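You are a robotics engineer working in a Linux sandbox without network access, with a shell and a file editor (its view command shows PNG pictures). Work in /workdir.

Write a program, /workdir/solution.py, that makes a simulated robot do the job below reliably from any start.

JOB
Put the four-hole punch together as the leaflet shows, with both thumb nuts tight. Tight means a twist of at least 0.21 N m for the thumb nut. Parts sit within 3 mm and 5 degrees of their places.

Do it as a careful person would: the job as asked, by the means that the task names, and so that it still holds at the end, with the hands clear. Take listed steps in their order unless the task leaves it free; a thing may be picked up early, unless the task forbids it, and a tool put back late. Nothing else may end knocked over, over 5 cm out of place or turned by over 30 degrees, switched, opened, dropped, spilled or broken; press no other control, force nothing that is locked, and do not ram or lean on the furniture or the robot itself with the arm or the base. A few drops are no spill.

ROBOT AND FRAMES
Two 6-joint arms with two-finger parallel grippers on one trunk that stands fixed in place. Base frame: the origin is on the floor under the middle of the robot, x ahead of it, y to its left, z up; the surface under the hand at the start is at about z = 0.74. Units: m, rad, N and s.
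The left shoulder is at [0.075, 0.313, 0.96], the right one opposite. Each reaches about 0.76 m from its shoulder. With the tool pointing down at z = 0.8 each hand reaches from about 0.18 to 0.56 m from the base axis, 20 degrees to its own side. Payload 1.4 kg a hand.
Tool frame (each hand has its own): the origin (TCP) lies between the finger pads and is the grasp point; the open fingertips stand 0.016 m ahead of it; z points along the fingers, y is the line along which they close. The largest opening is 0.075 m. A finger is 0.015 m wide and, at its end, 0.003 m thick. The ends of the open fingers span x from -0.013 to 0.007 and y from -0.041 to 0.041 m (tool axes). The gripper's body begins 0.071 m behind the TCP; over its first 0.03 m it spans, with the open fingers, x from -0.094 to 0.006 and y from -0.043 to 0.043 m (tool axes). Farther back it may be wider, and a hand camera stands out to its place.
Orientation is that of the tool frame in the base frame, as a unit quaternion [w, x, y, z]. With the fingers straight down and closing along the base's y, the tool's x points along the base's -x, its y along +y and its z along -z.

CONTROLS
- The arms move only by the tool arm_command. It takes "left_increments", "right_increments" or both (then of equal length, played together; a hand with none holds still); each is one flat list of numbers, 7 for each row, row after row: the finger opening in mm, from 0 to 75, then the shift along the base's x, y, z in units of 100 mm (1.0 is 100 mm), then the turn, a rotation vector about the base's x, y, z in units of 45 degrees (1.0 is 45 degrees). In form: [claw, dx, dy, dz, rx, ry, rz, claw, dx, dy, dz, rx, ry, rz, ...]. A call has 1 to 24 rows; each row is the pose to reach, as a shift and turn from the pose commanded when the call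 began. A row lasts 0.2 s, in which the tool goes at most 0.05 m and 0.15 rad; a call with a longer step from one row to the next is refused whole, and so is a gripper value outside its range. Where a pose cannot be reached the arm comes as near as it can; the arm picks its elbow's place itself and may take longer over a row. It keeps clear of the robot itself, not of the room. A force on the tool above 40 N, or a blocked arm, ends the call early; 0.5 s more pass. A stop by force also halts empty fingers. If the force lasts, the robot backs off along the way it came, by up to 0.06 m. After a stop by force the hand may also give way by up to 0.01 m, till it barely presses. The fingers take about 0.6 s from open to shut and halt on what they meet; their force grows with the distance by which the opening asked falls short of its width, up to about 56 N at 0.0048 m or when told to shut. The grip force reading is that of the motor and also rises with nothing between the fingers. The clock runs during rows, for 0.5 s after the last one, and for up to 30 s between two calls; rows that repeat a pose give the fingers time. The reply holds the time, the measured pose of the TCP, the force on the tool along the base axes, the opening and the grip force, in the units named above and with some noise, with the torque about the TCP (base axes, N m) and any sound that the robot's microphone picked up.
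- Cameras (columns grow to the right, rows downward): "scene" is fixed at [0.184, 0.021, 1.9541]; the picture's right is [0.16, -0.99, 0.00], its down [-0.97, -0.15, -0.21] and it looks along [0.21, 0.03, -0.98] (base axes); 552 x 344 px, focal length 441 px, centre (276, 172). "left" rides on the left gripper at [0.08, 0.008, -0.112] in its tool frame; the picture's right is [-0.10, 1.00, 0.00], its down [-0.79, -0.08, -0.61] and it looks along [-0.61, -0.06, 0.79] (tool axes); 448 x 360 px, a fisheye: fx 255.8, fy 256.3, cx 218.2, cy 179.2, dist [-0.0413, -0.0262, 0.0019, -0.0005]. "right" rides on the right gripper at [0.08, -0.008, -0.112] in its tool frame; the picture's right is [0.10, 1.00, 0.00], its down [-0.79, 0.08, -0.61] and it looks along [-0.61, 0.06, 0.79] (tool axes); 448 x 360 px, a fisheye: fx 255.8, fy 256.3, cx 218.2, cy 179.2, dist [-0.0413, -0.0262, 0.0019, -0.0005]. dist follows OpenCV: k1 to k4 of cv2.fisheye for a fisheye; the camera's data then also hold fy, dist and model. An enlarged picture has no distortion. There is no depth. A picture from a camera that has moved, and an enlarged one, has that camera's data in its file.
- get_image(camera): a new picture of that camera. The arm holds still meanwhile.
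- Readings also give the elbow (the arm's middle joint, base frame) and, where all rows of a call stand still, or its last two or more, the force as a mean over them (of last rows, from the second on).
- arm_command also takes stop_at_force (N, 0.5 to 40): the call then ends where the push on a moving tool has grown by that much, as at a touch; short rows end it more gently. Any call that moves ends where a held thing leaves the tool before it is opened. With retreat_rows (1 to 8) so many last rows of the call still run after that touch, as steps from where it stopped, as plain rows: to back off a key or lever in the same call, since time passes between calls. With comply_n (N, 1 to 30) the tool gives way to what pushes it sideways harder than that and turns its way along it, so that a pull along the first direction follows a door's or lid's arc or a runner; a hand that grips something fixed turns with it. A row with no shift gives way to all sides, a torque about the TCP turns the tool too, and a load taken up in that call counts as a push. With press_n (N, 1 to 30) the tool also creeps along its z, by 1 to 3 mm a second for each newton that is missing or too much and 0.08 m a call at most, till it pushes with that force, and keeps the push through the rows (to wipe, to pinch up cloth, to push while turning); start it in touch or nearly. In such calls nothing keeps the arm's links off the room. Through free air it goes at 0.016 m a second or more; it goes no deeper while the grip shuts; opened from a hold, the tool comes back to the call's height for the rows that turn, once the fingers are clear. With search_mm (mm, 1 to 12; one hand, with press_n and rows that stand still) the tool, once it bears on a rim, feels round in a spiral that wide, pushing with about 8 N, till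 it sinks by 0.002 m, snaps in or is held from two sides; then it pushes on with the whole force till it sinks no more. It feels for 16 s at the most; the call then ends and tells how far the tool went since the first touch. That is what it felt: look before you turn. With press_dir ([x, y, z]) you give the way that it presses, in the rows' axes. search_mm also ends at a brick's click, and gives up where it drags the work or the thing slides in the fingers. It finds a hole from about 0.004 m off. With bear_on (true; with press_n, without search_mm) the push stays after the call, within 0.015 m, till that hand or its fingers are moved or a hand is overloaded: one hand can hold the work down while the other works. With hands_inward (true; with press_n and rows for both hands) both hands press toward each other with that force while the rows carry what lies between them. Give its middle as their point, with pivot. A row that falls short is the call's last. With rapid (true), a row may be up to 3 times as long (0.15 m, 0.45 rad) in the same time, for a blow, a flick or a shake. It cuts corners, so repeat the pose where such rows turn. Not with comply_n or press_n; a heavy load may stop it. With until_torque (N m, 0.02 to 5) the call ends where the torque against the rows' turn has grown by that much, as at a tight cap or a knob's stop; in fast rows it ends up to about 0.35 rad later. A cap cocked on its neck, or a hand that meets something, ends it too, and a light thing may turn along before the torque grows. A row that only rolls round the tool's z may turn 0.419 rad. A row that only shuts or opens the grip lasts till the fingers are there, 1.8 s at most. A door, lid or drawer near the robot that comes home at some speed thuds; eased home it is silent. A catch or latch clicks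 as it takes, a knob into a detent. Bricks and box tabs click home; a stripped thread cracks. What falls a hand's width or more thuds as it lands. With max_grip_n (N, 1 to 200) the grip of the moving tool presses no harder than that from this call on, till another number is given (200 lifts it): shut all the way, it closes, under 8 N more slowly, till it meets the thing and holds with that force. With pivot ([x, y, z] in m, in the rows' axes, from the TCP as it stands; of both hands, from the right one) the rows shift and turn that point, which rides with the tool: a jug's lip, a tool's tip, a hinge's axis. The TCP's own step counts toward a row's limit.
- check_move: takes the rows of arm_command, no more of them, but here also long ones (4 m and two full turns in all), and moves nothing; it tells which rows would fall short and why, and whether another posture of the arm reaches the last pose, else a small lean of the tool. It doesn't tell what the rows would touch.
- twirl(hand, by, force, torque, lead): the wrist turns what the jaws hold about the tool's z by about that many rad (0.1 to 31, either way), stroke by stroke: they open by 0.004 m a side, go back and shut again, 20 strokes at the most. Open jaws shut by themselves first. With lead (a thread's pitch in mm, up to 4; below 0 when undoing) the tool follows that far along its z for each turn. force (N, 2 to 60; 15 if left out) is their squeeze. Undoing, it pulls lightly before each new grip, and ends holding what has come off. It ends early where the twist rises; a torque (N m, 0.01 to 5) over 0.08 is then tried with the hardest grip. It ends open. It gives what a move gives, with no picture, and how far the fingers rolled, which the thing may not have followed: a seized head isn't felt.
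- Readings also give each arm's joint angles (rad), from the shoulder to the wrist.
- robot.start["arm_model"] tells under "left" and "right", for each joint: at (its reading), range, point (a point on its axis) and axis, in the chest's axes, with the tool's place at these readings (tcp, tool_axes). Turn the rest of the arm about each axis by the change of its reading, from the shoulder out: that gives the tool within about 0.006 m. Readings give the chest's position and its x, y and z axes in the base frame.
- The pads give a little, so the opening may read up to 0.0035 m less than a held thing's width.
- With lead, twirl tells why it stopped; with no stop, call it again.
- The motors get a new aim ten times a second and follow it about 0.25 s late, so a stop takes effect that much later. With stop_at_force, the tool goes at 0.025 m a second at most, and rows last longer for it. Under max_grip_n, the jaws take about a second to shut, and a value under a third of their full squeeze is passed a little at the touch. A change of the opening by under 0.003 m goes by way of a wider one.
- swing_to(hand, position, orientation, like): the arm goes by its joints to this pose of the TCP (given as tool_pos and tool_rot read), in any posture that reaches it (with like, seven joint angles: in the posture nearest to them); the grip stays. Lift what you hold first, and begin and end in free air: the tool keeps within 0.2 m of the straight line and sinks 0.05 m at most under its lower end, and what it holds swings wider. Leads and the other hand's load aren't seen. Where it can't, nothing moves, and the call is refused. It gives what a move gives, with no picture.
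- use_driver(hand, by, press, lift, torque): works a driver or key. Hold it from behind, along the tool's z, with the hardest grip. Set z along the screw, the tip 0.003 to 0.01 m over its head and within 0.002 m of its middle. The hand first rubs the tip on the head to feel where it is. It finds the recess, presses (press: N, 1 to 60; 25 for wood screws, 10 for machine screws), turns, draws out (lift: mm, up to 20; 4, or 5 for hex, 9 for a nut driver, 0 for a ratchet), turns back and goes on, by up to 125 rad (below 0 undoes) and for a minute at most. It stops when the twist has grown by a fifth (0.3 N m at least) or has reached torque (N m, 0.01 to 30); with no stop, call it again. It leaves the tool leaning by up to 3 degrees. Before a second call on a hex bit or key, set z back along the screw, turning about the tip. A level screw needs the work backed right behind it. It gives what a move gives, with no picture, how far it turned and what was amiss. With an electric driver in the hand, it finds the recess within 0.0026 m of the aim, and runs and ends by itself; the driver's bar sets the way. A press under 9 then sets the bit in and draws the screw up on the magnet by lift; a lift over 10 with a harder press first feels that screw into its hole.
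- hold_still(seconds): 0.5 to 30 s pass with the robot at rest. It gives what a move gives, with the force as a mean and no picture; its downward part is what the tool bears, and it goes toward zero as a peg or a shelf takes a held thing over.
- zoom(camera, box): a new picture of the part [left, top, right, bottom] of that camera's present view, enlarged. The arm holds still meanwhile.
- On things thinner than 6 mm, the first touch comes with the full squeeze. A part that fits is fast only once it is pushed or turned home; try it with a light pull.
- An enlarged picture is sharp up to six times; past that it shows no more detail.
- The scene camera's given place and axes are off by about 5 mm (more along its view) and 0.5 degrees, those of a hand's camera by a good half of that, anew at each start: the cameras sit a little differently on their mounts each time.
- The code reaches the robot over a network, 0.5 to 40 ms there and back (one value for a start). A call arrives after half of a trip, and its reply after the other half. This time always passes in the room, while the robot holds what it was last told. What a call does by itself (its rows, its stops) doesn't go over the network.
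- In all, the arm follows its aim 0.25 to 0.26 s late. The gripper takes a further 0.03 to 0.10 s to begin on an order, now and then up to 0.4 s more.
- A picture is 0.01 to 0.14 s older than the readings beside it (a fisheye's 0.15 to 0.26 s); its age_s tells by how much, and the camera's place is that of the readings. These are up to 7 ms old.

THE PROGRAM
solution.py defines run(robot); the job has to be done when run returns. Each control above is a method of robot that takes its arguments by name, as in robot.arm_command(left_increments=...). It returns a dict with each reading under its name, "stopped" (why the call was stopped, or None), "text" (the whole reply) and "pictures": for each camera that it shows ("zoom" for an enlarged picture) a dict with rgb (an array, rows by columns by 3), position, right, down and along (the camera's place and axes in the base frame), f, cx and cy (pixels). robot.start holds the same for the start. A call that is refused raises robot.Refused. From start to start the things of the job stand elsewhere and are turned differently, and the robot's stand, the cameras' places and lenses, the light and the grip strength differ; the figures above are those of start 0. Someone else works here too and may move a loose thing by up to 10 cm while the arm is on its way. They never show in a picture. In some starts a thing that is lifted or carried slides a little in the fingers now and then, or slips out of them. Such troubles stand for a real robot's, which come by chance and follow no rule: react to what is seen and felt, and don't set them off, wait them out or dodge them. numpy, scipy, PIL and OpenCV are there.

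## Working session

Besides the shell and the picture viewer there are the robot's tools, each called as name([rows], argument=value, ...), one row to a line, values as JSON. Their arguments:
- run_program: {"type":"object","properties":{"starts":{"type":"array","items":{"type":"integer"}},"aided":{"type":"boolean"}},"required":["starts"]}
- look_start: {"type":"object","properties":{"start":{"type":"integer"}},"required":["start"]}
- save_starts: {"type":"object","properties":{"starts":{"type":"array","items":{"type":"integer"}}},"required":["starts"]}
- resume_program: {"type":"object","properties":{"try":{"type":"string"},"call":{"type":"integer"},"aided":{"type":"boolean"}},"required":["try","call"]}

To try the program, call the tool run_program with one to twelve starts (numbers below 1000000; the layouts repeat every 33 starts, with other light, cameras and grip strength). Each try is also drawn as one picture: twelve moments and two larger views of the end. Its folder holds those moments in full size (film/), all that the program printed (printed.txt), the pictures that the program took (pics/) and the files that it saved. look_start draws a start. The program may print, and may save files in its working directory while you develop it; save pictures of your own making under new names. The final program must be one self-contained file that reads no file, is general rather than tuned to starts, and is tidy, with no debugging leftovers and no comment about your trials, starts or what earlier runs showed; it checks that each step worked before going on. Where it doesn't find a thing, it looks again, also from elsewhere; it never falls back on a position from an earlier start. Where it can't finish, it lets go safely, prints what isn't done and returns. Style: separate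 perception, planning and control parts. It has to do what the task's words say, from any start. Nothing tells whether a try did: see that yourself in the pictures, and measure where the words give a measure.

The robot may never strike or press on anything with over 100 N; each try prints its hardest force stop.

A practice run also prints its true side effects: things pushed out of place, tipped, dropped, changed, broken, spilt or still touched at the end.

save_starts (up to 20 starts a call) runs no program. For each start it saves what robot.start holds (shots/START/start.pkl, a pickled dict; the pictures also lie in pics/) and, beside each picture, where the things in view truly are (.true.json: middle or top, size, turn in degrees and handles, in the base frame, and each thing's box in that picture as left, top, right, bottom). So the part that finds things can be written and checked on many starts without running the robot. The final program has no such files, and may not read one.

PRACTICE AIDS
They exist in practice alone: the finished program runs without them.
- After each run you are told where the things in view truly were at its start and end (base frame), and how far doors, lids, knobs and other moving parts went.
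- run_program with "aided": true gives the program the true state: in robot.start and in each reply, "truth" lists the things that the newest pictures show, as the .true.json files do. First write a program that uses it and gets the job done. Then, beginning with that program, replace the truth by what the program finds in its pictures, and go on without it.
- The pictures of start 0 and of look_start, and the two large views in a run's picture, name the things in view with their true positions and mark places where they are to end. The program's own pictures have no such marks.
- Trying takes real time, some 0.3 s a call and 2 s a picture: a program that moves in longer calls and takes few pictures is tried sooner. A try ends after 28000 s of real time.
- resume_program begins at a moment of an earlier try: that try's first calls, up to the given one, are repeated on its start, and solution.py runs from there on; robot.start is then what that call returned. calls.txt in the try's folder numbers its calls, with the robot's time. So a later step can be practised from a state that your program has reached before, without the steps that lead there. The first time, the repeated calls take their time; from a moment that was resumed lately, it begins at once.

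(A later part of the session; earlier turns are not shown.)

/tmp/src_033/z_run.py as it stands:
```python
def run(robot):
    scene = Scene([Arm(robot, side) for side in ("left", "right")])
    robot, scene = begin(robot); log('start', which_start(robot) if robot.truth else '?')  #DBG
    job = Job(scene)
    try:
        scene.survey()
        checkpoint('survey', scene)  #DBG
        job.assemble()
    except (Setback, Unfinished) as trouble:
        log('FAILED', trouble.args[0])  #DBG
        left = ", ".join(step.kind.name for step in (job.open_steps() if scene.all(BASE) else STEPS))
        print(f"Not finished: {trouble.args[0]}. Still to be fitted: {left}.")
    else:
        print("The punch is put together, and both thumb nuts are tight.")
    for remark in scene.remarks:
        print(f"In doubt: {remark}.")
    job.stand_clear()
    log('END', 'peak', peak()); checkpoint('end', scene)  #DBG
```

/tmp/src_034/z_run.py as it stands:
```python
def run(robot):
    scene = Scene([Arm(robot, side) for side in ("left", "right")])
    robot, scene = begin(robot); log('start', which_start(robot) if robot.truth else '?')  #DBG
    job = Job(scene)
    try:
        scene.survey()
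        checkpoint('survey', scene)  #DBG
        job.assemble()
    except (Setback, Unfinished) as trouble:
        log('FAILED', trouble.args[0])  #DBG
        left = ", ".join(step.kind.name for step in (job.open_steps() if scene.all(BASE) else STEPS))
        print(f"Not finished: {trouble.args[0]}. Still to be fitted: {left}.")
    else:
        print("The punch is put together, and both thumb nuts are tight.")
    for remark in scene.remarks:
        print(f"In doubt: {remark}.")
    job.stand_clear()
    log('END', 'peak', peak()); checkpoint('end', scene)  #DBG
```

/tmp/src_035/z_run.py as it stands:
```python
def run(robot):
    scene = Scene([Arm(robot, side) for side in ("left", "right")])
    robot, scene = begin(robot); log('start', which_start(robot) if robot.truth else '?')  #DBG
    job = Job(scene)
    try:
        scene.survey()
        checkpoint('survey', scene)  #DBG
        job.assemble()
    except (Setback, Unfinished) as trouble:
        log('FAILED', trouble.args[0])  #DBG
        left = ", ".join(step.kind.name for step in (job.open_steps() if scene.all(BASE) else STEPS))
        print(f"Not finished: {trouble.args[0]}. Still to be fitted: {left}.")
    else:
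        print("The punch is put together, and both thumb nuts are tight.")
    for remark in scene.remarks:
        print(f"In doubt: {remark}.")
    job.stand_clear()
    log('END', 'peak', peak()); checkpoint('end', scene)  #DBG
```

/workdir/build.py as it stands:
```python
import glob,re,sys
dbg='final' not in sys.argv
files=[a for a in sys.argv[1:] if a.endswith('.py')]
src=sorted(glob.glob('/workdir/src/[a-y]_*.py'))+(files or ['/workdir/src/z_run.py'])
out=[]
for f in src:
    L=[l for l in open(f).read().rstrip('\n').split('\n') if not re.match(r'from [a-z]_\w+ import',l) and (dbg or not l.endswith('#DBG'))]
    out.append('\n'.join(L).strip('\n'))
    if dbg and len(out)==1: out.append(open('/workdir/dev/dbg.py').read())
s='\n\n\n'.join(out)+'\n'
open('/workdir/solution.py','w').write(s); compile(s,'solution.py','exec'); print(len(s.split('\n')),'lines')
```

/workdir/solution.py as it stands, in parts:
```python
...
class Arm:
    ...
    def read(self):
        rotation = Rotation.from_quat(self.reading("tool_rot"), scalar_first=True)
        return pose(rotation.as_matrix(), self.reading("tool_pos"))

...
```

```bash
cd /workdir && cp -r src /tmp/src_039 && python3 build.py && wc -l solution.py && python3 -c "import ast;ast.parse(open('solution.py').read())" && wc -l src/*
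```

```text
3258 lines
3257 solution.py
   201 src/a_geometry.py
   320 src/b_shapes.py
   326 src/c_vision.py
   160 src/d_calib.py
   485 src/e_scene.py
   156 src/e_vclose.py
   365 src/f_plan.py
   232 src/g_arm.py
   160 src/h_scene.py
   451 src/i_handling.py
   160 src/j_nuts.py
   157 src/y_job.py
    18 src/z_run.py
  3191 total
```

run_program(starts=[1,3,6,7,10,16,17,9,12,13,15,18], aided=true)

```text
start 1: the program ran to its end; ended at 1333 s after 1046 calls; force stops 0; side effects: none; picture: runs/039_start1/film.png
truly, at the start (base frame, m): punch base middle [0.354, -0.172, 0.773], turned 148.0 degrees; punch die middle [0.256, 0.3, 0.748], turned 76.0 degrees; return spring middle [0.182, 0.227, 0.753], turned 17.0 degrees; punch pin middle [0.243, -0.608, 0.764], turned 157.0 degrees; punch die middle [0.454, 0.368, 0.748], turned -40.0 degrees; return spring middle [0.356, 0.148, 0.753], turned -13.0 degrees; punch pin middle [0.641, -0.49, 0.764], turned -162.0 degrees; punch die middle [0.572, -0.005, 0.748], turned -18.0 degrees; return spring middle [0.642, 0.32, 0.753], turned 117.0 degrees; punch pin middle [0.517, -0.447, 0.764], turned -43.0 degrees; punch die middle [0.413, 0.347, 0.748], turned -123.0 degrees; return spring middle [0.536, 0.14, 0.753], turned -6.0 degrees; punch pin middle [0.565, -0.255, 0.764], turned 174.0 degrees; spacer collar middle [0.398, 0.138, 0.746], turned 1.0 degrees; spacer collar middle [0.414, 0.016, 0.746], turned 59.0 degrees; paper bed middle [0.365, 0.08, 0.749], turned 1.0 degrees
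truly, at the end (base frame, m): punch base middle [0.354, -0.172, 0.773], turned 148.0 degrees; punch die middle [0.246, -0.119, 0.759], turned 140.0 degrees; return spring middle [0.182, 0.227, 0.753], turned 17.0 degrees; punch pin middle [0.243, -0.608, 0.764], turned 157.0 degrees; punch die middle [0.449, -0.247, 0.759], turned -84.0 degrees; return spring middle [0.356, 0.148, 0.753], turned -13.0 degrees; punch pin middle [0.641, -0.49, 0.764], turned -162.0 degrees; return spring middle [0.642, 0.32, 0.753], turned 117.0 degrees; punch pin middle [0.517, -0.447, 0.764], turned -43.0 degrees; punch die middle [0.313, -0.162, 0.759], turned -157.0 degrees; return spring middle [0.536, 0.14, 0.753], turned -6.0 degrees; punch pin middle [0.565, -0.255, 0.764], turned 174.0 degrees; spacer collar middle [0.214, -0.1, 0.774], turned -44.0 degrees; spacer collar middle [0.482, -0.267, 0.774], turned 14.0 degrees; paper bed middle [0.351, -0.177, 0.768], turned 148.0 degrees; guide bar middle [0.348, -0.184, 0.788], turned -32.0 degrees
Not finished: a thumb nut isn't found. Still to be fitted: thumb nut, spring, pin, handle bar.

start 3: the program ran to its end; ended at 1517 s after 865 calls; force stops 0; side effects: none; picture: runs/039_start3/film.png
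truly, at the start (base frame, m): punch base middle [0.418, 0.022, 0.773], turned -91.0 degrees; punch die middle [0.268, 0.283, 0.748], turned -147.0 degrees; return spring middle [0.269, 0.465, 0.753], turned -128.0 degrees; punch pin middle [0.502, -0.118, 0.764], turned -119.0 degrees; punch die middle [0.317, 0.083, 0.748], turned 50.0 degrees; return spring middle [0.274, 0.039, 0.753], turned 124.0 degrees; punch pin middle [0.427, -0.451, 0.764], turned -55.0 degrees; punch die middle [0.665, 0.244, 0.748], turned -163.0 degrees; return spring middle [0.348, 0.342, 0.759], turned 177.0 degrees; punch pin middle [0.363, -0.408, 0.77], turned 139.0 degrees; punch die middle [0.488, 0.29, 0.748], turned -36.0 degrees; return spring middle [0.611, 0.238, 0.753], turned -164.0 degrees; punch pin middle [0.53, -0.081, 0.764], turned -113.0 degrees; spacer collar middle [0.522, 0.126, 0.746], turned -121.0 degrees; spacer collar middle [0.346, 0.253, 0.746], turned 35.0 degrees; paper bed middle [0.553, 0.508, 0.749], turned -170.0 degrees
truly, at the end (base frame, m): punch base middle [0.418, 0.022, 0.773], turned -91.0 degrees; punch die middle [0.433, 0.141, 0.759], turned 123.0 degrees; return spring middle [0.433, 0.142, 0.806], turned -132.0 degrees; punch pin middle [0.432, 0.062, 0.806], turned -103.0 degrees; punch die middle [0.431, 0.062, 0.759], turned 127.0 degrees; return spring middle [0.431, -0.098, 0.806], turned 27.0 degrees; punch pin middle [0.431, -0.018, 0.806], turned -171.0 degrees; punch die middle [0.43, -0.099, 0.759], turned 154.0 degrees; return spring middle [0.432, 0.061, 0.806], turned -146.0 degrees; punch pin middle [0.43, -0.098, 0.806], turned -132.0 degrees; punch die middle [0.43, -0.018, 0.759], turned -55.0 degrees; return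 spring middle [0.431, -0.018, 0.806], turned 149.0 degrees; punch pin middle [0.434, 0.142, 0.806], turned -101.0 degrees; spacer collar middle [0.429, -0.137, 0.774], turned -152.0 degrees; spacer collar middle [0.434, 0.18, 0.774], turned 110.0 degrees; paper bed middle [0.424, 0.021, 0.767], turned -91.0 degrees
The punch is put together, and both thumb nuts are tight.

start 6: the program ran to its end; ended at 1611 s after 945 calls; force stops 0; side effects: none; picture: runs/039_start6/film.png
truly, at the start (base frame, m): punch base middle [0.454, 0.027, 0.773], turned 81.0 degrees; punch die middle [0.394, 0.427, 0.748], turned -32.0 degrees; return spring middle [0.564, 0.274, 0.753], turned 70.0 degrees; punch pin middle [0.437, -0.548, 0.764], turned -51.0 degrees; punch die middle [0.496, 0.429, 0.748], turned -78.0 degrees; return spring middle [0.23, 0.466, 0.753], turned -111.0 degrees; punch pin middle [0.616, -0.298, 0.764], turned -112.0 degrees; return spring middle [0.554, 0.11, 0.753], turned -176.0 degrees; punch pin middle [0.383, -0.489, 0.77], turned -119.0 degrees; punch die middle [0.418, 0.468, 0.748], turned -84.0 degrees; return spring middle [0.206, 0.299, 0.753], turned -108.0 degrees; punch pin middle [0.667, -0.305, 0.764], turned 12.0 degrees; spacer collar middle [0.395, 0.379, 0.746], turned -50.0 degrees; spacer collar middle [0.338, 0.424, 0.746], turned 29.0 degrees; paper bed middle [0.221, 0.003, 0.749], turned -96.0 degrees; guide bar middle [0.389, -0.259, 0.748], turned 6.0 degrees
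truly, at the end (base frame, m): punch base middle [0.454, 0.027, 0.773], turned 81.0 degrees; punch die middle [0.459, 0.148, 0.759], turned -106.0 degrees; return spring middle [0.449, 0.069, 0.806], turned 35.0 degrees; punch pin middle [0.435, -0.01, 0.806], turned 15.0 degrees; punch die middle [0.435, -0.01, 0.759], turned -128.0 degrees; return spring middle [0.46, 0.149, 0.806], turned 87.0 degrees; punch pin middle [0.447, 0.069, 0.806], turned -73.0 degrees; punch die middle [0.423, -0.089, 0.759], turned -90.0 degrees; return spring middle [0.437, -0.009, 0.806], turned 167.0 degrees; punch pin middle [0.423, -0.09, 0.806], turned -44.0 degrees; punch die middle [0.447, 0.069, 0.759], turned -135.0 degrees; return spring middle [0.423, -0.088, 0.806], turned -32.0 degrees; punch pin middle [0.459, 0.148, 0.806], turned 67.0 degrees; spacer collar middle [0.417, -0.127, 0.774], turned -171.0 degrees; spacer collar middle [0.466, 0.186, 0.774], turned -83.0 degrees; paper bed middle [0.448, 0.029, 0.767], turned 81.0 degrees
The punch is put together, and both thumb nuts are tight.

start 7: the program ran to its end; ended at 2372 s after 1310 calls; force stops 0; side effects: none; picture: runs/039_start7/film.png
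truly, at the start (base frame, m): punch base middle [0.486, 0.045, 0.773], turned -83.0 degrees; punch die middle [0.595, 0.223, 0.748], turned -70.0 degrees; return spring middle [0.511, 0.542, 0.753], turned 135.0 degrees; punch pin middle [0.762, -0.244, 0.764], turned 107.0 degrees; punch die middle [0.616, 0.051, 0.748], turned -55.0 degrees; return spring middle [0.369, 0.151, 0.753], turned 57.0 degrees; punch pin middle [0.717, -0.323, 0.764], turned -98.0 degrees; punch die middle [0.651, 0.466, 0.748], turned 56.0 degrees; return spring middle [0.388, 0.381, 0.759], turned -149.0 degrees; punch pin middle [0.66, -0.336, 0.764], turned -76.0 degrees; punch die middle [0.401, 0.552, 0.748], turned 179.0 degrees; return spring middle [0.503, 0.347, 0.753], turned -125.0 degrees; punch pin middle [0.399, -0.399, 0.77], turned 74.0 degrees; spacer collar middle [0.306, 0.378, 0.746], turned 159.0 degrees; spacer collar middle [0.305, 0.115, 0.746], turned -9.0 degrees; paper bed middle [0.485, 0.287, 0.749], turned 1.0 degrees
truly, at the end (base frame, m): punch base middle [0.487, 0.045, 0.773], turned -83.0 degrees; punch die middle [0.495, 0.087, 0.759], turned -106.0 degrees; return spring middle [0.35, 0.008, 0.753], turned 74.0 degrees; punch pin middle [0.762, -0.244, 0.764], turned 107.0 degrees; punch die middle [0.505, 0.007, 0.759], turned -67.0 degrees; return spring middle [0.496, 0.089, 0.806], turned 155.0 degrees; punch pin middle [0.717, -0.323, 0.764], turned -98.0 degrees; punch die middle [0.515, -0.072, 0.759], turned 7.0 degrees; return spring middle [0.485, 0.167, 0.806], turned -79.0 degrees; punch pin middle [0.66, -0.336, 0.764], turned -76.0 degrees; punch die middle [0.485, 0.166, 0.759], turned -21.0 degrees; return spring middle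 [0.506, 0.008, 0.806], turned -168.0 degrees; punch pin middle [0.399, -0.399, 0.77], turned 74.0 degrees; spacer collar middle [0.48, 0.204, 0.774], turned 138.0 degrees; spacer collar middle [0.519, -0.11, 0.774], turned 23.0 degrees; paper bed middle [0.493, 0.046, 0.767], turned -83.0 degrees
Not finished: call cap. Still to be fitted: spring, pin, handle bar.

start 10: the program ran to its end; ended at 1440 s after 821 calls; force stops 0; side effects: none; picture: runs/039_start10/film.png
truly, at the start (base frame, m): punch base middle [0.365, 0.05, 0.773], turned -90.0 degrees; punch die middle [0.235, 0.1, 0.748], turned 72.0 degrees; return spring middle [0.368, 0.481, 0.753], turned -153.0 degrees; punch pin middle [0.498, -0.038, 0.764], turned 47.0 degrees; punch die middle [0.621, 0.384, 0.748], turned 5.0 degrees; return spring middle [0.205, 0.456, 0.753], turned -150.0 degrees; punch pin middle [0.579, -0.323, 0.764], turned 40.0 degrees; punch die middle [0.361, 0.411, 0.754], turned -99.0 degrees; return spring middle [0.567, 0.355, 0.753], turned 8.0 degrees; punch pin middle [0.228, -0.414, 0.764], turned 93.0 degrees; punch die middle [0.529, 0.008, 0.748], turned 106.0 degrees; return spring middle [0.45, 0.082, 0.753], turned -93.0 degrees; punch pin middle [0.275, -0.404, 0.764], turned 18.0 degrees; spacer collar middle [0.411, 0.514, 0.746], turned 176.0 degrees; spacer collar middle [0.328, 0.533, 0.746], turned 31.0 degrees; paper bed middle [0.368, 0.295, 0.749], turned 0.0 degrees
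truly, at the end (base frame, m): punch base middle [0.365, 0.05, 0.773], turned -90.0 degrees; punch die middle [0.378, 0.17, 0.759], turned 77.0 degrees; return spring middle [0.379, 0.09, 0.806], turned -108.0 degrees; punch pin middle [0.378, 0.011, 0.806], turned 42.0 degrees; punch die middle [0.378, 0.01, 0.759], turned -46.0 degrees; return spring middle [0.38, 0.169, 0.806], turned 108.0 degrees; punch pin middle [0.378, 0.091, 0.806], turned 81.0 degrees; punch die middle [0.378, 0.09, 0.759], turned -70.0 degrees; return spring middle [0.378, -0.068, 0.806], turned -71.0 degrees; punch pin middle [0.379, -0.069, 0.806], turned -135.0 degrees; punch die middle [0.377, -0.07, 0.759], turned 149.0 degrees; return spring middle [0.378, 0.01, 0.806], turned -132.0 degrees; punch pin middle [0.378, 0.171, 0.806], turned -64.0 degrees; spacer collar middle [0.378, -0.108, 0.774], turned 87.0 degrees; spacer collar middle [0.379, 0.208, 0.774], turned -20.0 degrees; paper bed middle [0.371, 0.049, 0.767], turned -90.0 degrees
The punch is put together, and both thumb nuts are tight.

start 16: the program ran to its end; ended at 2027 s after 1262 calls; force stops 0; side effects: none; picture: runs/039_start16/film.png
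truly, at the start (base frame, m): punch base middle [0.378, -0.216, 0.773], turned 170.0 degrees; punch die middle [0.337, 0.167, 0.75], turned -173.0 degrees; return spring middle [0.201, -0.094, 0.753], turned 8.0 degrees; punch pin middle [0.249, -0.439, 0.764], turned 5.0 degrees; punch die middle [0.604, 0.083, 0.748], turned 129.0 degrees; return spring middle [0.27, -0.076, 0.753], turned -13.0 degrees; punch pin middle [0.46, -0.351, 0.764], turned 156.0 degrees; punch die middle [0.337, 0.212, 0.748], turned -122.0 degrees; return spring middle [0.563, 0.027, 0.753], turned 177.0 degrees; punch pin middle [0.638, -0.629, 0.764], turned -89.0 degrees; punch die middle [0.367, -0.088, 0.748], turned -111.0 degrees; return spring middle [0.537, -0.11, 0.753], turned -71.0 degrees; punch pin middle [0.294, -0.657, 0.77], turned -174.0 degrees; spacer collar middle [0.439, 0.223, 0.746], turned -47.0 degrees; spacer collar middle [0.185, 0.1, 0.746], turned 155.0 degrees; paper bed middle [0.348, -0.012, 0.749], turned 1.0 degrees
truly, at the end (base frame, m): punch base middle [0.378, -0.216, 0.773], turned 170.0 degrees; punch die middle [0.493, -0.251, 0.759], turned -11.0 degrees; return spring middle [0.257, -0.207, 0.806], turned 80.0 degrees; punch pin middle [0.336, -0.221, 0.806], turned 67.0 degrees; punch die middle [0.336, -0.222, 0.759], turned 92.0 degrees; return spring middle [0.336, -0.221, 0.806], turned -46.0 degrees; punch pin middle [0.257, -0.206, 0.806], turned -177.0 degrees; punch die middle [0.415, -0.236, 0.759], turned -168.0 degrees; return spring middle [0.493, -0.251, 0.806], turned 147.0 degrees; punch pin middle [0.493, -0.25, 0.806], turned -50.0 degrees; punch die middle [0.257, -0.207, 0.759], turned -169.0 degrees; return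 spring middle [0.414, -0.237, 0.806], turned -137.0 degrees; punch pin middle [0.415, -0.236, 0.806], turned -63.0 degrees; spacer collar middle [0.219, -0.2, 0.774], turned -94.0 degrees; spacer collar middle [0.531, -0.257, 0.774], turned 155.0 degrees; paper bed middle [0.377, -0.222, 0.767], turned 170.0 degrees
The punch is put together, and both thumb nuts are tight.

start 17: the program ran to its end; ended at 762 s after 532 calls; force stops 0; side effects: none; picture: runs/039_start17/film.png
truly, at the start (base frame, m): punch base middle [0.346, 0.054, 0.773], turned -98.0 degrees; punch die middle [0.612, 0.347, 0.748], turned -118.0 degrees; return spring middle [0.483, 0.345, 0.753], turned -110.0 degrees; punch pin middle [0.352, -0.377, 0.77], turned -126.0 degrees; punch die middle [0.319, 0.535, 0.748], turned -172.0 degrees; return spring middle [0.485, 0.557, 0.753], turned -133.0 degrees; punch pin middle [0.477, -0.324, 0.77], turned -175.0 degrees; punch die middle [0.458, 0.095, 0.748], turned 65.0 degrees; return spring middle [0.597, 0.134, 0.753], turned -17.0 degrees; punch pin middle [0.316, -0.436, 0.764], turned -106.0 degrees; punch die middle [0.605, 0.094, 0.748], turned -39.0 degrees; return spring middle [0.319, 0.483, 0.753], turned -151.0 degrees; punch pin middle [0.55, -0.404, 0.764], turned -60.0 degrees; spacer collar middle [0.785, 0.346, 0.746], turned -164.0 degrees; spacer collar middle [0.713, 0.364, 0.746], turned -26.0 degrees; paper bed middle [0.452, 0.289, 0.749], turned 0.0 degrees
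truly, at the end (base frame, m): punch base middle [0.346, 0.054, 0.773], turned -98.0 degrees; punch die middle [0.353, 0.013, 0.759], turned -167.0 degrees; return spring middle [0.483, 0.345, 0.753], turned -110.0 degrees; punch pin middle [0.352, -0.377, 0.77], turned -126.0 degrees; punch die middle [0.374, 0.172, 0.759], turned 99.0 degrees; return spring middle [0.485, 0.557, 0.753], turned -133.0 degrees; punch pin middle [0.477, -0.324, 0.77], turned -175.0 degrees; punch die middle [0.363, 0.092, 0.759], turned -22.0 degrees; return spring middle [0.597, 0.134, 0.753], turned -17.0 degrees; punch pin middle [0.316, -0.436, 0.764], turned -106.0 degrees; punch die middle [0.343, -0.066, 0.759], turned -65.0 degrees; return spring middle [0.319, 0.483, 0.753], turned -151.0 degrees; punch pin middle [0.55, -0.404, 0.764], turned -60.0 degrees; spacer collar middle [0.775, 0.345, 0.746], turned -162.0 degrees; spacer collar middle [0.338, -0.104, 0.774], turned -90.0 degrees; paper bed middle [0.352, 0.053, 0.767], turned -98.0 degrees
Not finished: the collar lies differently. Still to be fitted: collar, guide bar, thumb nut, spring, pin, handle bar.

start 9: the program ran to its end; ended at 1686 s after 918 calls; force stops 0; side effects: none; picture: runs/039_start9/film.png
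truly, at the start (base frame, m): punch base middle [0.465, -0.05, 0.773], turned -90.0 degrees; punch die middle [0.574, -0.068, 0.748], turned -13.0 degrees; return spring middle [0.546, -0.003, 0.753], turned -138.0 degrees; punch pin middle [0.683, -0.395, 0.764], turned -168.0 degrees; punch die middle [0.42, 0.416, 0.748], turned -51.0 degrees; return spring middle [0.553, 0.045, 0.753], turned -133.0 degrees; punch pin middle [0.392, -0.153, 0.764], turned 79.0 degrees; punch die middle [0.613, 0.122, 0.748], turned 113.0 degrees; return spring middle [0.523, 0.386, 0.753], turned 119.0 degrees; punch pin middle [0.412, -0.565, 0.764], turned -118.0 degrees; punch die middle [0.69, 0.221, 0.748], turned -143.0 degrees; return spring middle [0.339, 0.332, 0.753], turned 173.0 degrees; punch pin middle [0.446, -0.386, 0.77], turned 173.0 degrees; spacer collar middle [0.466, 0.429, 0.746], turned 75.0 degrees; spacer collar middle [0.293, 0.328, 0.746], turned -51.0 degrees; paper bed middle [0.457, 0.213, 0.749], turned -3.0 degrees
truly, at the end (base frame, m): punch base middle [0.465, -0.05, 0.773], turned -90.0 degrees; punch die middle [0.478, -0.17, 0.759], turned -43.0 degrees; return spring middle [0.479, -0.168, 0.806], turned -172.0 degrees; punch pin middle [0.478, 0.07, 0.806], turned -122.0 degrees; punch die middle [0.478, 0.07, 0.759], turned -129.0 degrees; return spring middle [0.479, -0.09, 0.806], turned -153.0 degrees; punch pin middle [0.478, -0.17, 0.806], turned 74.0 degrees; punch die middle [0.478, -0.01, 0.759], turned 97.0 degrees; return spring middle [0.479, -0.009, 0.806], turned 66.0 degrees; punch pin middle [0.478, -0.01, 0.806], turned -54.0 degrees; punch die middle [0.478, -0.09, 0.759], turned -173.0 degrees; return spring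 middle [0.478, 0.07, 0.806], turned 32.0 degrees; punch pin middle [0.478, -0.09, 0.806], turned -137.0 degrees; spacer collar middle [0.478, -0.208, 0.774], turned -4.0 degrees; spacer collar middle [0.478, 0.108, 0.774], turned -132.0 degrees; paper bed middle [0.471, -0.051, 0.767], turned -90.0 degrees
The punch is put together, and both thumb nuts are tight.

start 12: the program ran to its end; ended at 1464 s after 831 calls; force stops 0; side effects: none; picture: runs/039_start12/film.png
truly, at the start (base frame, m): punch base middle [0.456, -0.001, 0.773], turned -92.0 degrees; punch die middle [0.376, 0.533, 0.748], turned -15.0 degrees; return spring middle [0.369, 0.466, 0.753], turned -47.0 degrees; punch pin middle [0.565, -0.478, 0.764], turned 82.0 degrees; punch die middle [0.435, 0.34, 0.755], turned 21.0 degrees; return spring middle [0.435, 0.391, 0.759], turned -144.0 degrees; punch pin middle [0.311, -0.502, 0.764], turned -170.0 degrees; punch die middle [0.572, 0.466, 0.748], turned -102.0 degrees; return spring middle [0.646, 0.317, 0.753], turned 81.0 degrees; punch pin middle [0.606, -0.08, 0.764], turned 92.0 degrees; punch die middle [0.605, 0.139, 0.748], turned 3.0 degrees; return spring middle [0.514, 0.3, 0.753], turned 18.0 degrees; punch pin middle [0.604, -0.028, 0.764], turned -87.0 degrees; spacer collar middle [0.631, 0.078, 0.746], turned 41.0 degrees; spacer collar middle [0.293, 0.419, 0.746], turned 64.0 degrees; paper bed middle [0.529, 0.241, 0.749], turned 1.0 degrees
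truly, at the end (base frame, m): punch base middle [0.456, -0.001, 0.773], turned -92.0 degrees; punch die middle [0.47, 0.038, 0.759], turned 72.0 degrees; return spring middle [0.473, 0.118, 0.806], turned 180.0 degrees; punch pin middle [0.468, -0.041, 0.806], turned 129.0 degrees; punch die middle [0.473, 0.119, 0.759], turned -33.0 degrees; return spring middle [0.467, -0.121, 0.806], turned 159.0 degrees; punch pin middle [0.466, -0.121, 0.806], turned -106.0 degrees; punch die middle [0.468, -0.042, 0.759], turned -170.0 degrees; return spring middle [0.468, -0.041, 0.806], turned 40.0 degrees; punch pin middle [0.471, 0.039, 0.806], turned 108.0 degrees; punch die middle [0.465, -0.122, 0.759], turned -42.0 degrees; return spring middle [0.472, 0.04, 0.806], turned -15.0 degrees; punch pin middle [0.473, 0.119, 0.806], turned -90.0 degrees; spacer collar middle [0.464, -0.16, 0.774], turned 31.0 degrees; spacer collar middle [0.475, 0.157, 0.774], turned -4.0 degrees; paper bed middle [0.463, -0.002, 0.767], turned -92.0 degrees
The punch is put together, and both thumb nuts are tight.

start 13: the program ran to its end; ended at 1707 s after 971 calls; force stops 0; side effects: none; picture: runs/039_start13/film.png
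truly, at the start (base frame, m): punch base middle [0.444, -0.159, 0.773], turned -89.0 degrees; punch die middle [0.587, 0.216, 0.754], turned -148.0 degrees; return spring middle [0.696, 0.246, 0.753], turned -1.0 degrees; punch pin middle [0.657, -0.426, 0.764], turned -162.0 degrees; punch die middle [0.657, 0.188, 0.748], turned -175.0 degrees; return spring middle [0.358, -0.131, 0.753], turned -68.0 degrees; punch pin middle [0.586, -0.195, 0.764], turned -42.0 degrees; punch die middle [0.561, 0.141, 0.748], turned -66.0 degrees; return spring middle [0.417, 0.148, 0.753], turned 85.0 degrees; punch pin middle [0.307, -0.155, 0.764], turned -120.0 degrees; punch die middle [0.483, 0.305, 0.748], turned 177.0 degrees; return spring middle [0.383, 0.201, 0.759], turned -130.0 degrees; punch pin middle [0.308, -0.59, 0.764], turned -116.0 degrees; spacer collar middle [0.416, 0.337, 0.746], turned 18.0 degrees; spacer collar middle [0.371, 0.267, 0.75], turned 149.0 degrees; paper bed middle [0.487, 0.081, 0.749], turned 1.0 degrees
truly, at the end (base frame, m): punch base middle [0.444, -0.159, 0.773], turned -89.0 degrees; punch die middle [0.458, -0.199, 0.759], turned -154.0 degrees; return spring middle [0.458, -0.118, 0.806], turned -43.0 degrees; punch pin middle [0.455, -0.037, 0.806], turned -135.0 degrees; punch die middle [0.46, -0.278, 0.759], turned 170.0 degrees; return spring middle [0.462, -0.279, 0.806], turned -25.0 degrees; punch pin middle [0.457, -0.117, 0.806], turned -50.0 degrees; punch die middle [0.456, -0.118, 0.759], turned -95.0 degrees; return spring middle [0.46, -0.198, 0.806], turned 50.0 degrees; punch pin middle [0.46, -0.277, 0.806], turned -102.0 degrees; punch die middle [0.455, -0.038, 0.759], turned 113.0 degrees; return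 spring middle [0.457, -0.037, 0.806], turned -162.0 degrees; punch pin middle [0.459, -0.198, 0.806], turned -60.0 degrees; spacer collar middle [0.454, -0.001, 0.774], turned -23.0 degrees; spacer collar middle [0.461, -0.317, 0.774], turned 118.0 degrees; paper bed middle [0.451, -0.158, 0.767], turned -89.0 degrees
The punch is put together, and both thumb nuts are tight.

start 15: the program ran to its end; ended at 1376 s after 781 calls; force stops 0; side effects: none; picture: runs/039_start15/film.png
truly, at the start (base frame, m): punch base middle [0.469, -0.061, 0.773], turned -89.0 degrees; punch die middle [0.287, 0.368, 0.748], turned -116.0 degrees; return spring middle [0.636, 0.019, 0.753], turned 118.0 degrees; punch pin middle [0.429, -0.385, 0.764], turned -114.0 degrees; punch die middle [0.595, -0.037, 0.748], turned 0.0 degrees; return spring middle [0.382, 0.237, 0.753], turned 177.0 degrees; punch pin middle [0.293, -0.146, 0.764], turned 112.0 degrees; punch die middle [0.547, 0.422, 0.748], turned 113.0 degrees; return spring middle [0.679, 0.247, 0.753], turned 131.0 degrees; punch pin middle [0.612, -0.213, 0.764], turned -174.0 degrees; punch die middle [0.507, 0.244, 0.748], turned -1.0 degrees; return spring middle [0.664, 0.318, 0.753], turned -142.0 degrees; punch pin middle [0.642, -0.44, 0.764], turned 44.0 degrees; spacer collar middle [0.389, 0.424, 0.746], turned 101.0 degrees; spacer collar middle [0.317, 0.063, 0.746], turned -177.0 degrees; paper bed middle [0.444, 0.179, 0.749], turned 1.0 degrees
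truly, at the end (base frame, m): punch base middle [0.469, -0.06, 0.773], turned -89.0 degrees; punch die middle [0.479, 0.06, 0.759], turned 94.0 degrees; return spring middle [0.484, -0.18, 0.806], turned 145.0 degrees; punch pin middle [0.482, -0.099, 0.806], turned 133.0 degrees; punch die middle [0.485, -0.18, 0.759], turned -30.0 degrees; return spring middle [0.478, 0.061, 0.806], turned -104.0 degrees; punch pin middle [0.484, -0.179, 0.806], turned 173.0 degrees; punch die middle [0.483, -0.1, 0.759], turned 62.0 degrees; return spring middle [0.482, -0.1, 0.806], turned 89.0 degrees; punch pin middle [0.48, -0.019, 0.806], turned -154.0 degrees; punch die middle [0.481, -0.02, 0.759], turned -53.0 degrees; return spring middle [0.481, -0.021, 0.806], turned 179.0 degrees; punch pin middle [0.479, 0.06, 0.806], turned 101.0 degrees; spacer collar middle [0.485, -0.218, 0.774], turned 60.0 degrees; spacer collar middle [0.479, 0.098, 0.774], turned -157.0 degrees; paper bed middle [0.475, -0.061, 0.767], turned -88.0 degrees
The punch is put together, and both thumb nuts are tight.

start 18: the program ran to its end; ended at 1917 s after 1300 calls; force stops 0; side effects: none; picture: runs/039_start18/film.png
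truly, at the start (base frame, m): punch base middle [0.465, -0.08, 0.773], turned -90.0 degrees; punch die middle [0.658, -0.041, 0.748], turned 78.0 degrees; return spring middle [0.548, 0.135, 0.753], turned -59.0 degrees; punch pin middle [0.629, -0.433, 0.764], turned -97.0 degrees; punch die middle [0.52, 0.445, 0.748], turned -39.0 degrees; return spring middle [0.476, 0.25, 0.747], turned 169.0 degrees; punch pin middle [0.65, -0.106, 0.764], turned -23.0 degrees; punch die middle [0.441, 0.45, 0.748], turned 2.0 degrees; return spring middle [0.629, 0.106, 0.753], turned -111.0 degrees; punch pin middle [0.566, -0.21, 0.764], turned -49.0 degrees; punch die middle [0.455, 0.359, 0.754], turned 10.0 degrees; return spring middle [0.416, 0.398, 0.753], turned -126.0 degrees; punch pin middle [0.64, -0.189, 0.764], turned -140.0 degrees; spacer collar middle [0.617, 0.328, 0.75], turned -119.0 degrees; spacer collar middle [0.625, 0.055, 0.746], turned 41.0 degrees; paper bed middle [0.453, 0.195, 0.749], turned 0.0 degrees
truly, at the end (base frame, m): punch base middle [0.465, -0.08, 0.773], turned -90.0 degrees; punch die middle [0.478, -0.201, 0.759], turned 60.0 degrees; return spring middle [0.478, -0.039, 0.806], turned -79.0 degrees; punch pin middle [0.48, -0.121, 0.807], turned -79.0 degrees; punch die middle [0.478, -0.121, 0.759], turned -105.0 degrees; punch pin middle [0.65, -0.106, 0.764], turned -23.0 degrees; punch die middle [0.477, -0.04, 0.759], turned -64.0 degrees; punch pin middle [0.478, -0.2, 0.806], turned -55.0 degrees; punch die middle [0.478, 0.039, 0.759], turned 165.0 degrees; return spring middle [0.478, 0.041, 0.806], turned 179.0 degrees; punch pin middle [0.343, 0.003, 0.746], turned 119.0 degrees; spacer collar middle [0.478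, -0.238, 0.774], turned 167.0 degrees; paper bed middle [0.471, -0.081, 0.767], turned -90.0 degrees; guide bar middle [0.478, -0.08, 0.788], turned 90.0 degrees; press bar middle [0.308, -0.118, 0.751], turned 99.0 degrees; thumb nut middle [0.478, -0.238, 0.802], turned -68.0 degrees
Not finished: call cap. Still to be fitted: pin, handle bar.
```

```bash
cd /workdir && cat dev/ev.sh && dev/ev.sh 039 1 | cut -c1-200 | tail -70
```

```text
#!/bin/bash
# ev.sh RUN START : condensed events
grep -E "PICK|SETBACK|SEATED|FAILED|DESYNC|stopped in|END" /workdir/runs/$1_start$2/log.txt | sed 's/reply arm_command.*stopped in/STOP/; s/; the commanded.*//' | cut -c1-150 | awk '{k=$4$5$6$7$8$9$10; if (k!=p) print; p=k}' | grep -v "SEATED" 
   67   60  108 PICK die left [255.2 303.3 748.5] tilt 0 cost 1.2 pitch 0 elbow 2.31 final
  149   62  134 PICK die left [411.9 351.8 748.7] tilt 0 cost 2.7 pitch 7 elbow 1.62 final
  215   63  163 PICK die right [571.2  -1.9 749.1] tilt 0 cost 4.2 pitch 30 elbow 0.75 final
  261   64  188 PICK die left [450.9 373.1 749.1] tilt 0 cost 11.4 pitch 52 elbow 2.20 final
  337   67  226 PICK paper bed left [363.2  80.5 749.2] tilt 0 cost 6.3 pitch 15 elbow 1.72 relay
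  373   68  244 PICK paper bed right [325.1  25.1 749.2] tilt 0 cost 0.8 pitch 0 elbow 1.35 final
  444   70  282 PICK collar right [412.1  18.  749.2] tilt 0 cost 2.5 pitch 8 elbow 0.92 final
  487   71  305 PICK collar left [396.1 138.3 749.6] tilt 0 cost 3.2 pitch 15 elbow 1.55 final
  536   72  329 PICK guide bar right [ 359.2 -350.2  748. ] tilt 0 cost 0.7 pitch 0 elbow 1.81 final
  579   76  357 PICK thumb nut right [ 358.3 -584.4  752.6] tilt 42 cost 6.9 pitch 15 elbow 1.02 relay
  608   77  373 PICK thumb nut right [ 358.  -304.   746.5] tilt 0 cost 1.0 pitch 0 elbow 1.83 final
  784   79  447   STOP row 10 (right hand): the torque grew by the amount asked
  804   79  463 DESYNC [-6.5  7.4 12.2 -0.8  0.3 -3.2] [-0.1  0.5  1.5  0.7  0.5  1.3] [-0.1  0.5  1.5  0.7  0.5  1.3]
  805   81  465 PICK thumb nut right [ 523.9 -668.4  749.7] tilt 0 cost 20.7 pitch 38 elbow 1.02 relay
  833   83  481 PICK thumb nut right [ 358.  -304.   746.5] tilt 0 cost 14.6 pitch 0 elbow 1.83 final
  887   84  509 SETBACK the fingers missed the thumb nut on its stud
  891   85  512 PICK thumb nut right [214.2 -97.3 812.5] tilt 0 cost 14.7 pitch 0 elbow 1.96 final
  904   92  520 SETBACK the thumb nut lies differently
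  910   92  523 SETBACK no thumb nut is within reach
 1325  143 1044 FAILED a thumb nut isn't found
 1332  143 1046 END peak 233
```

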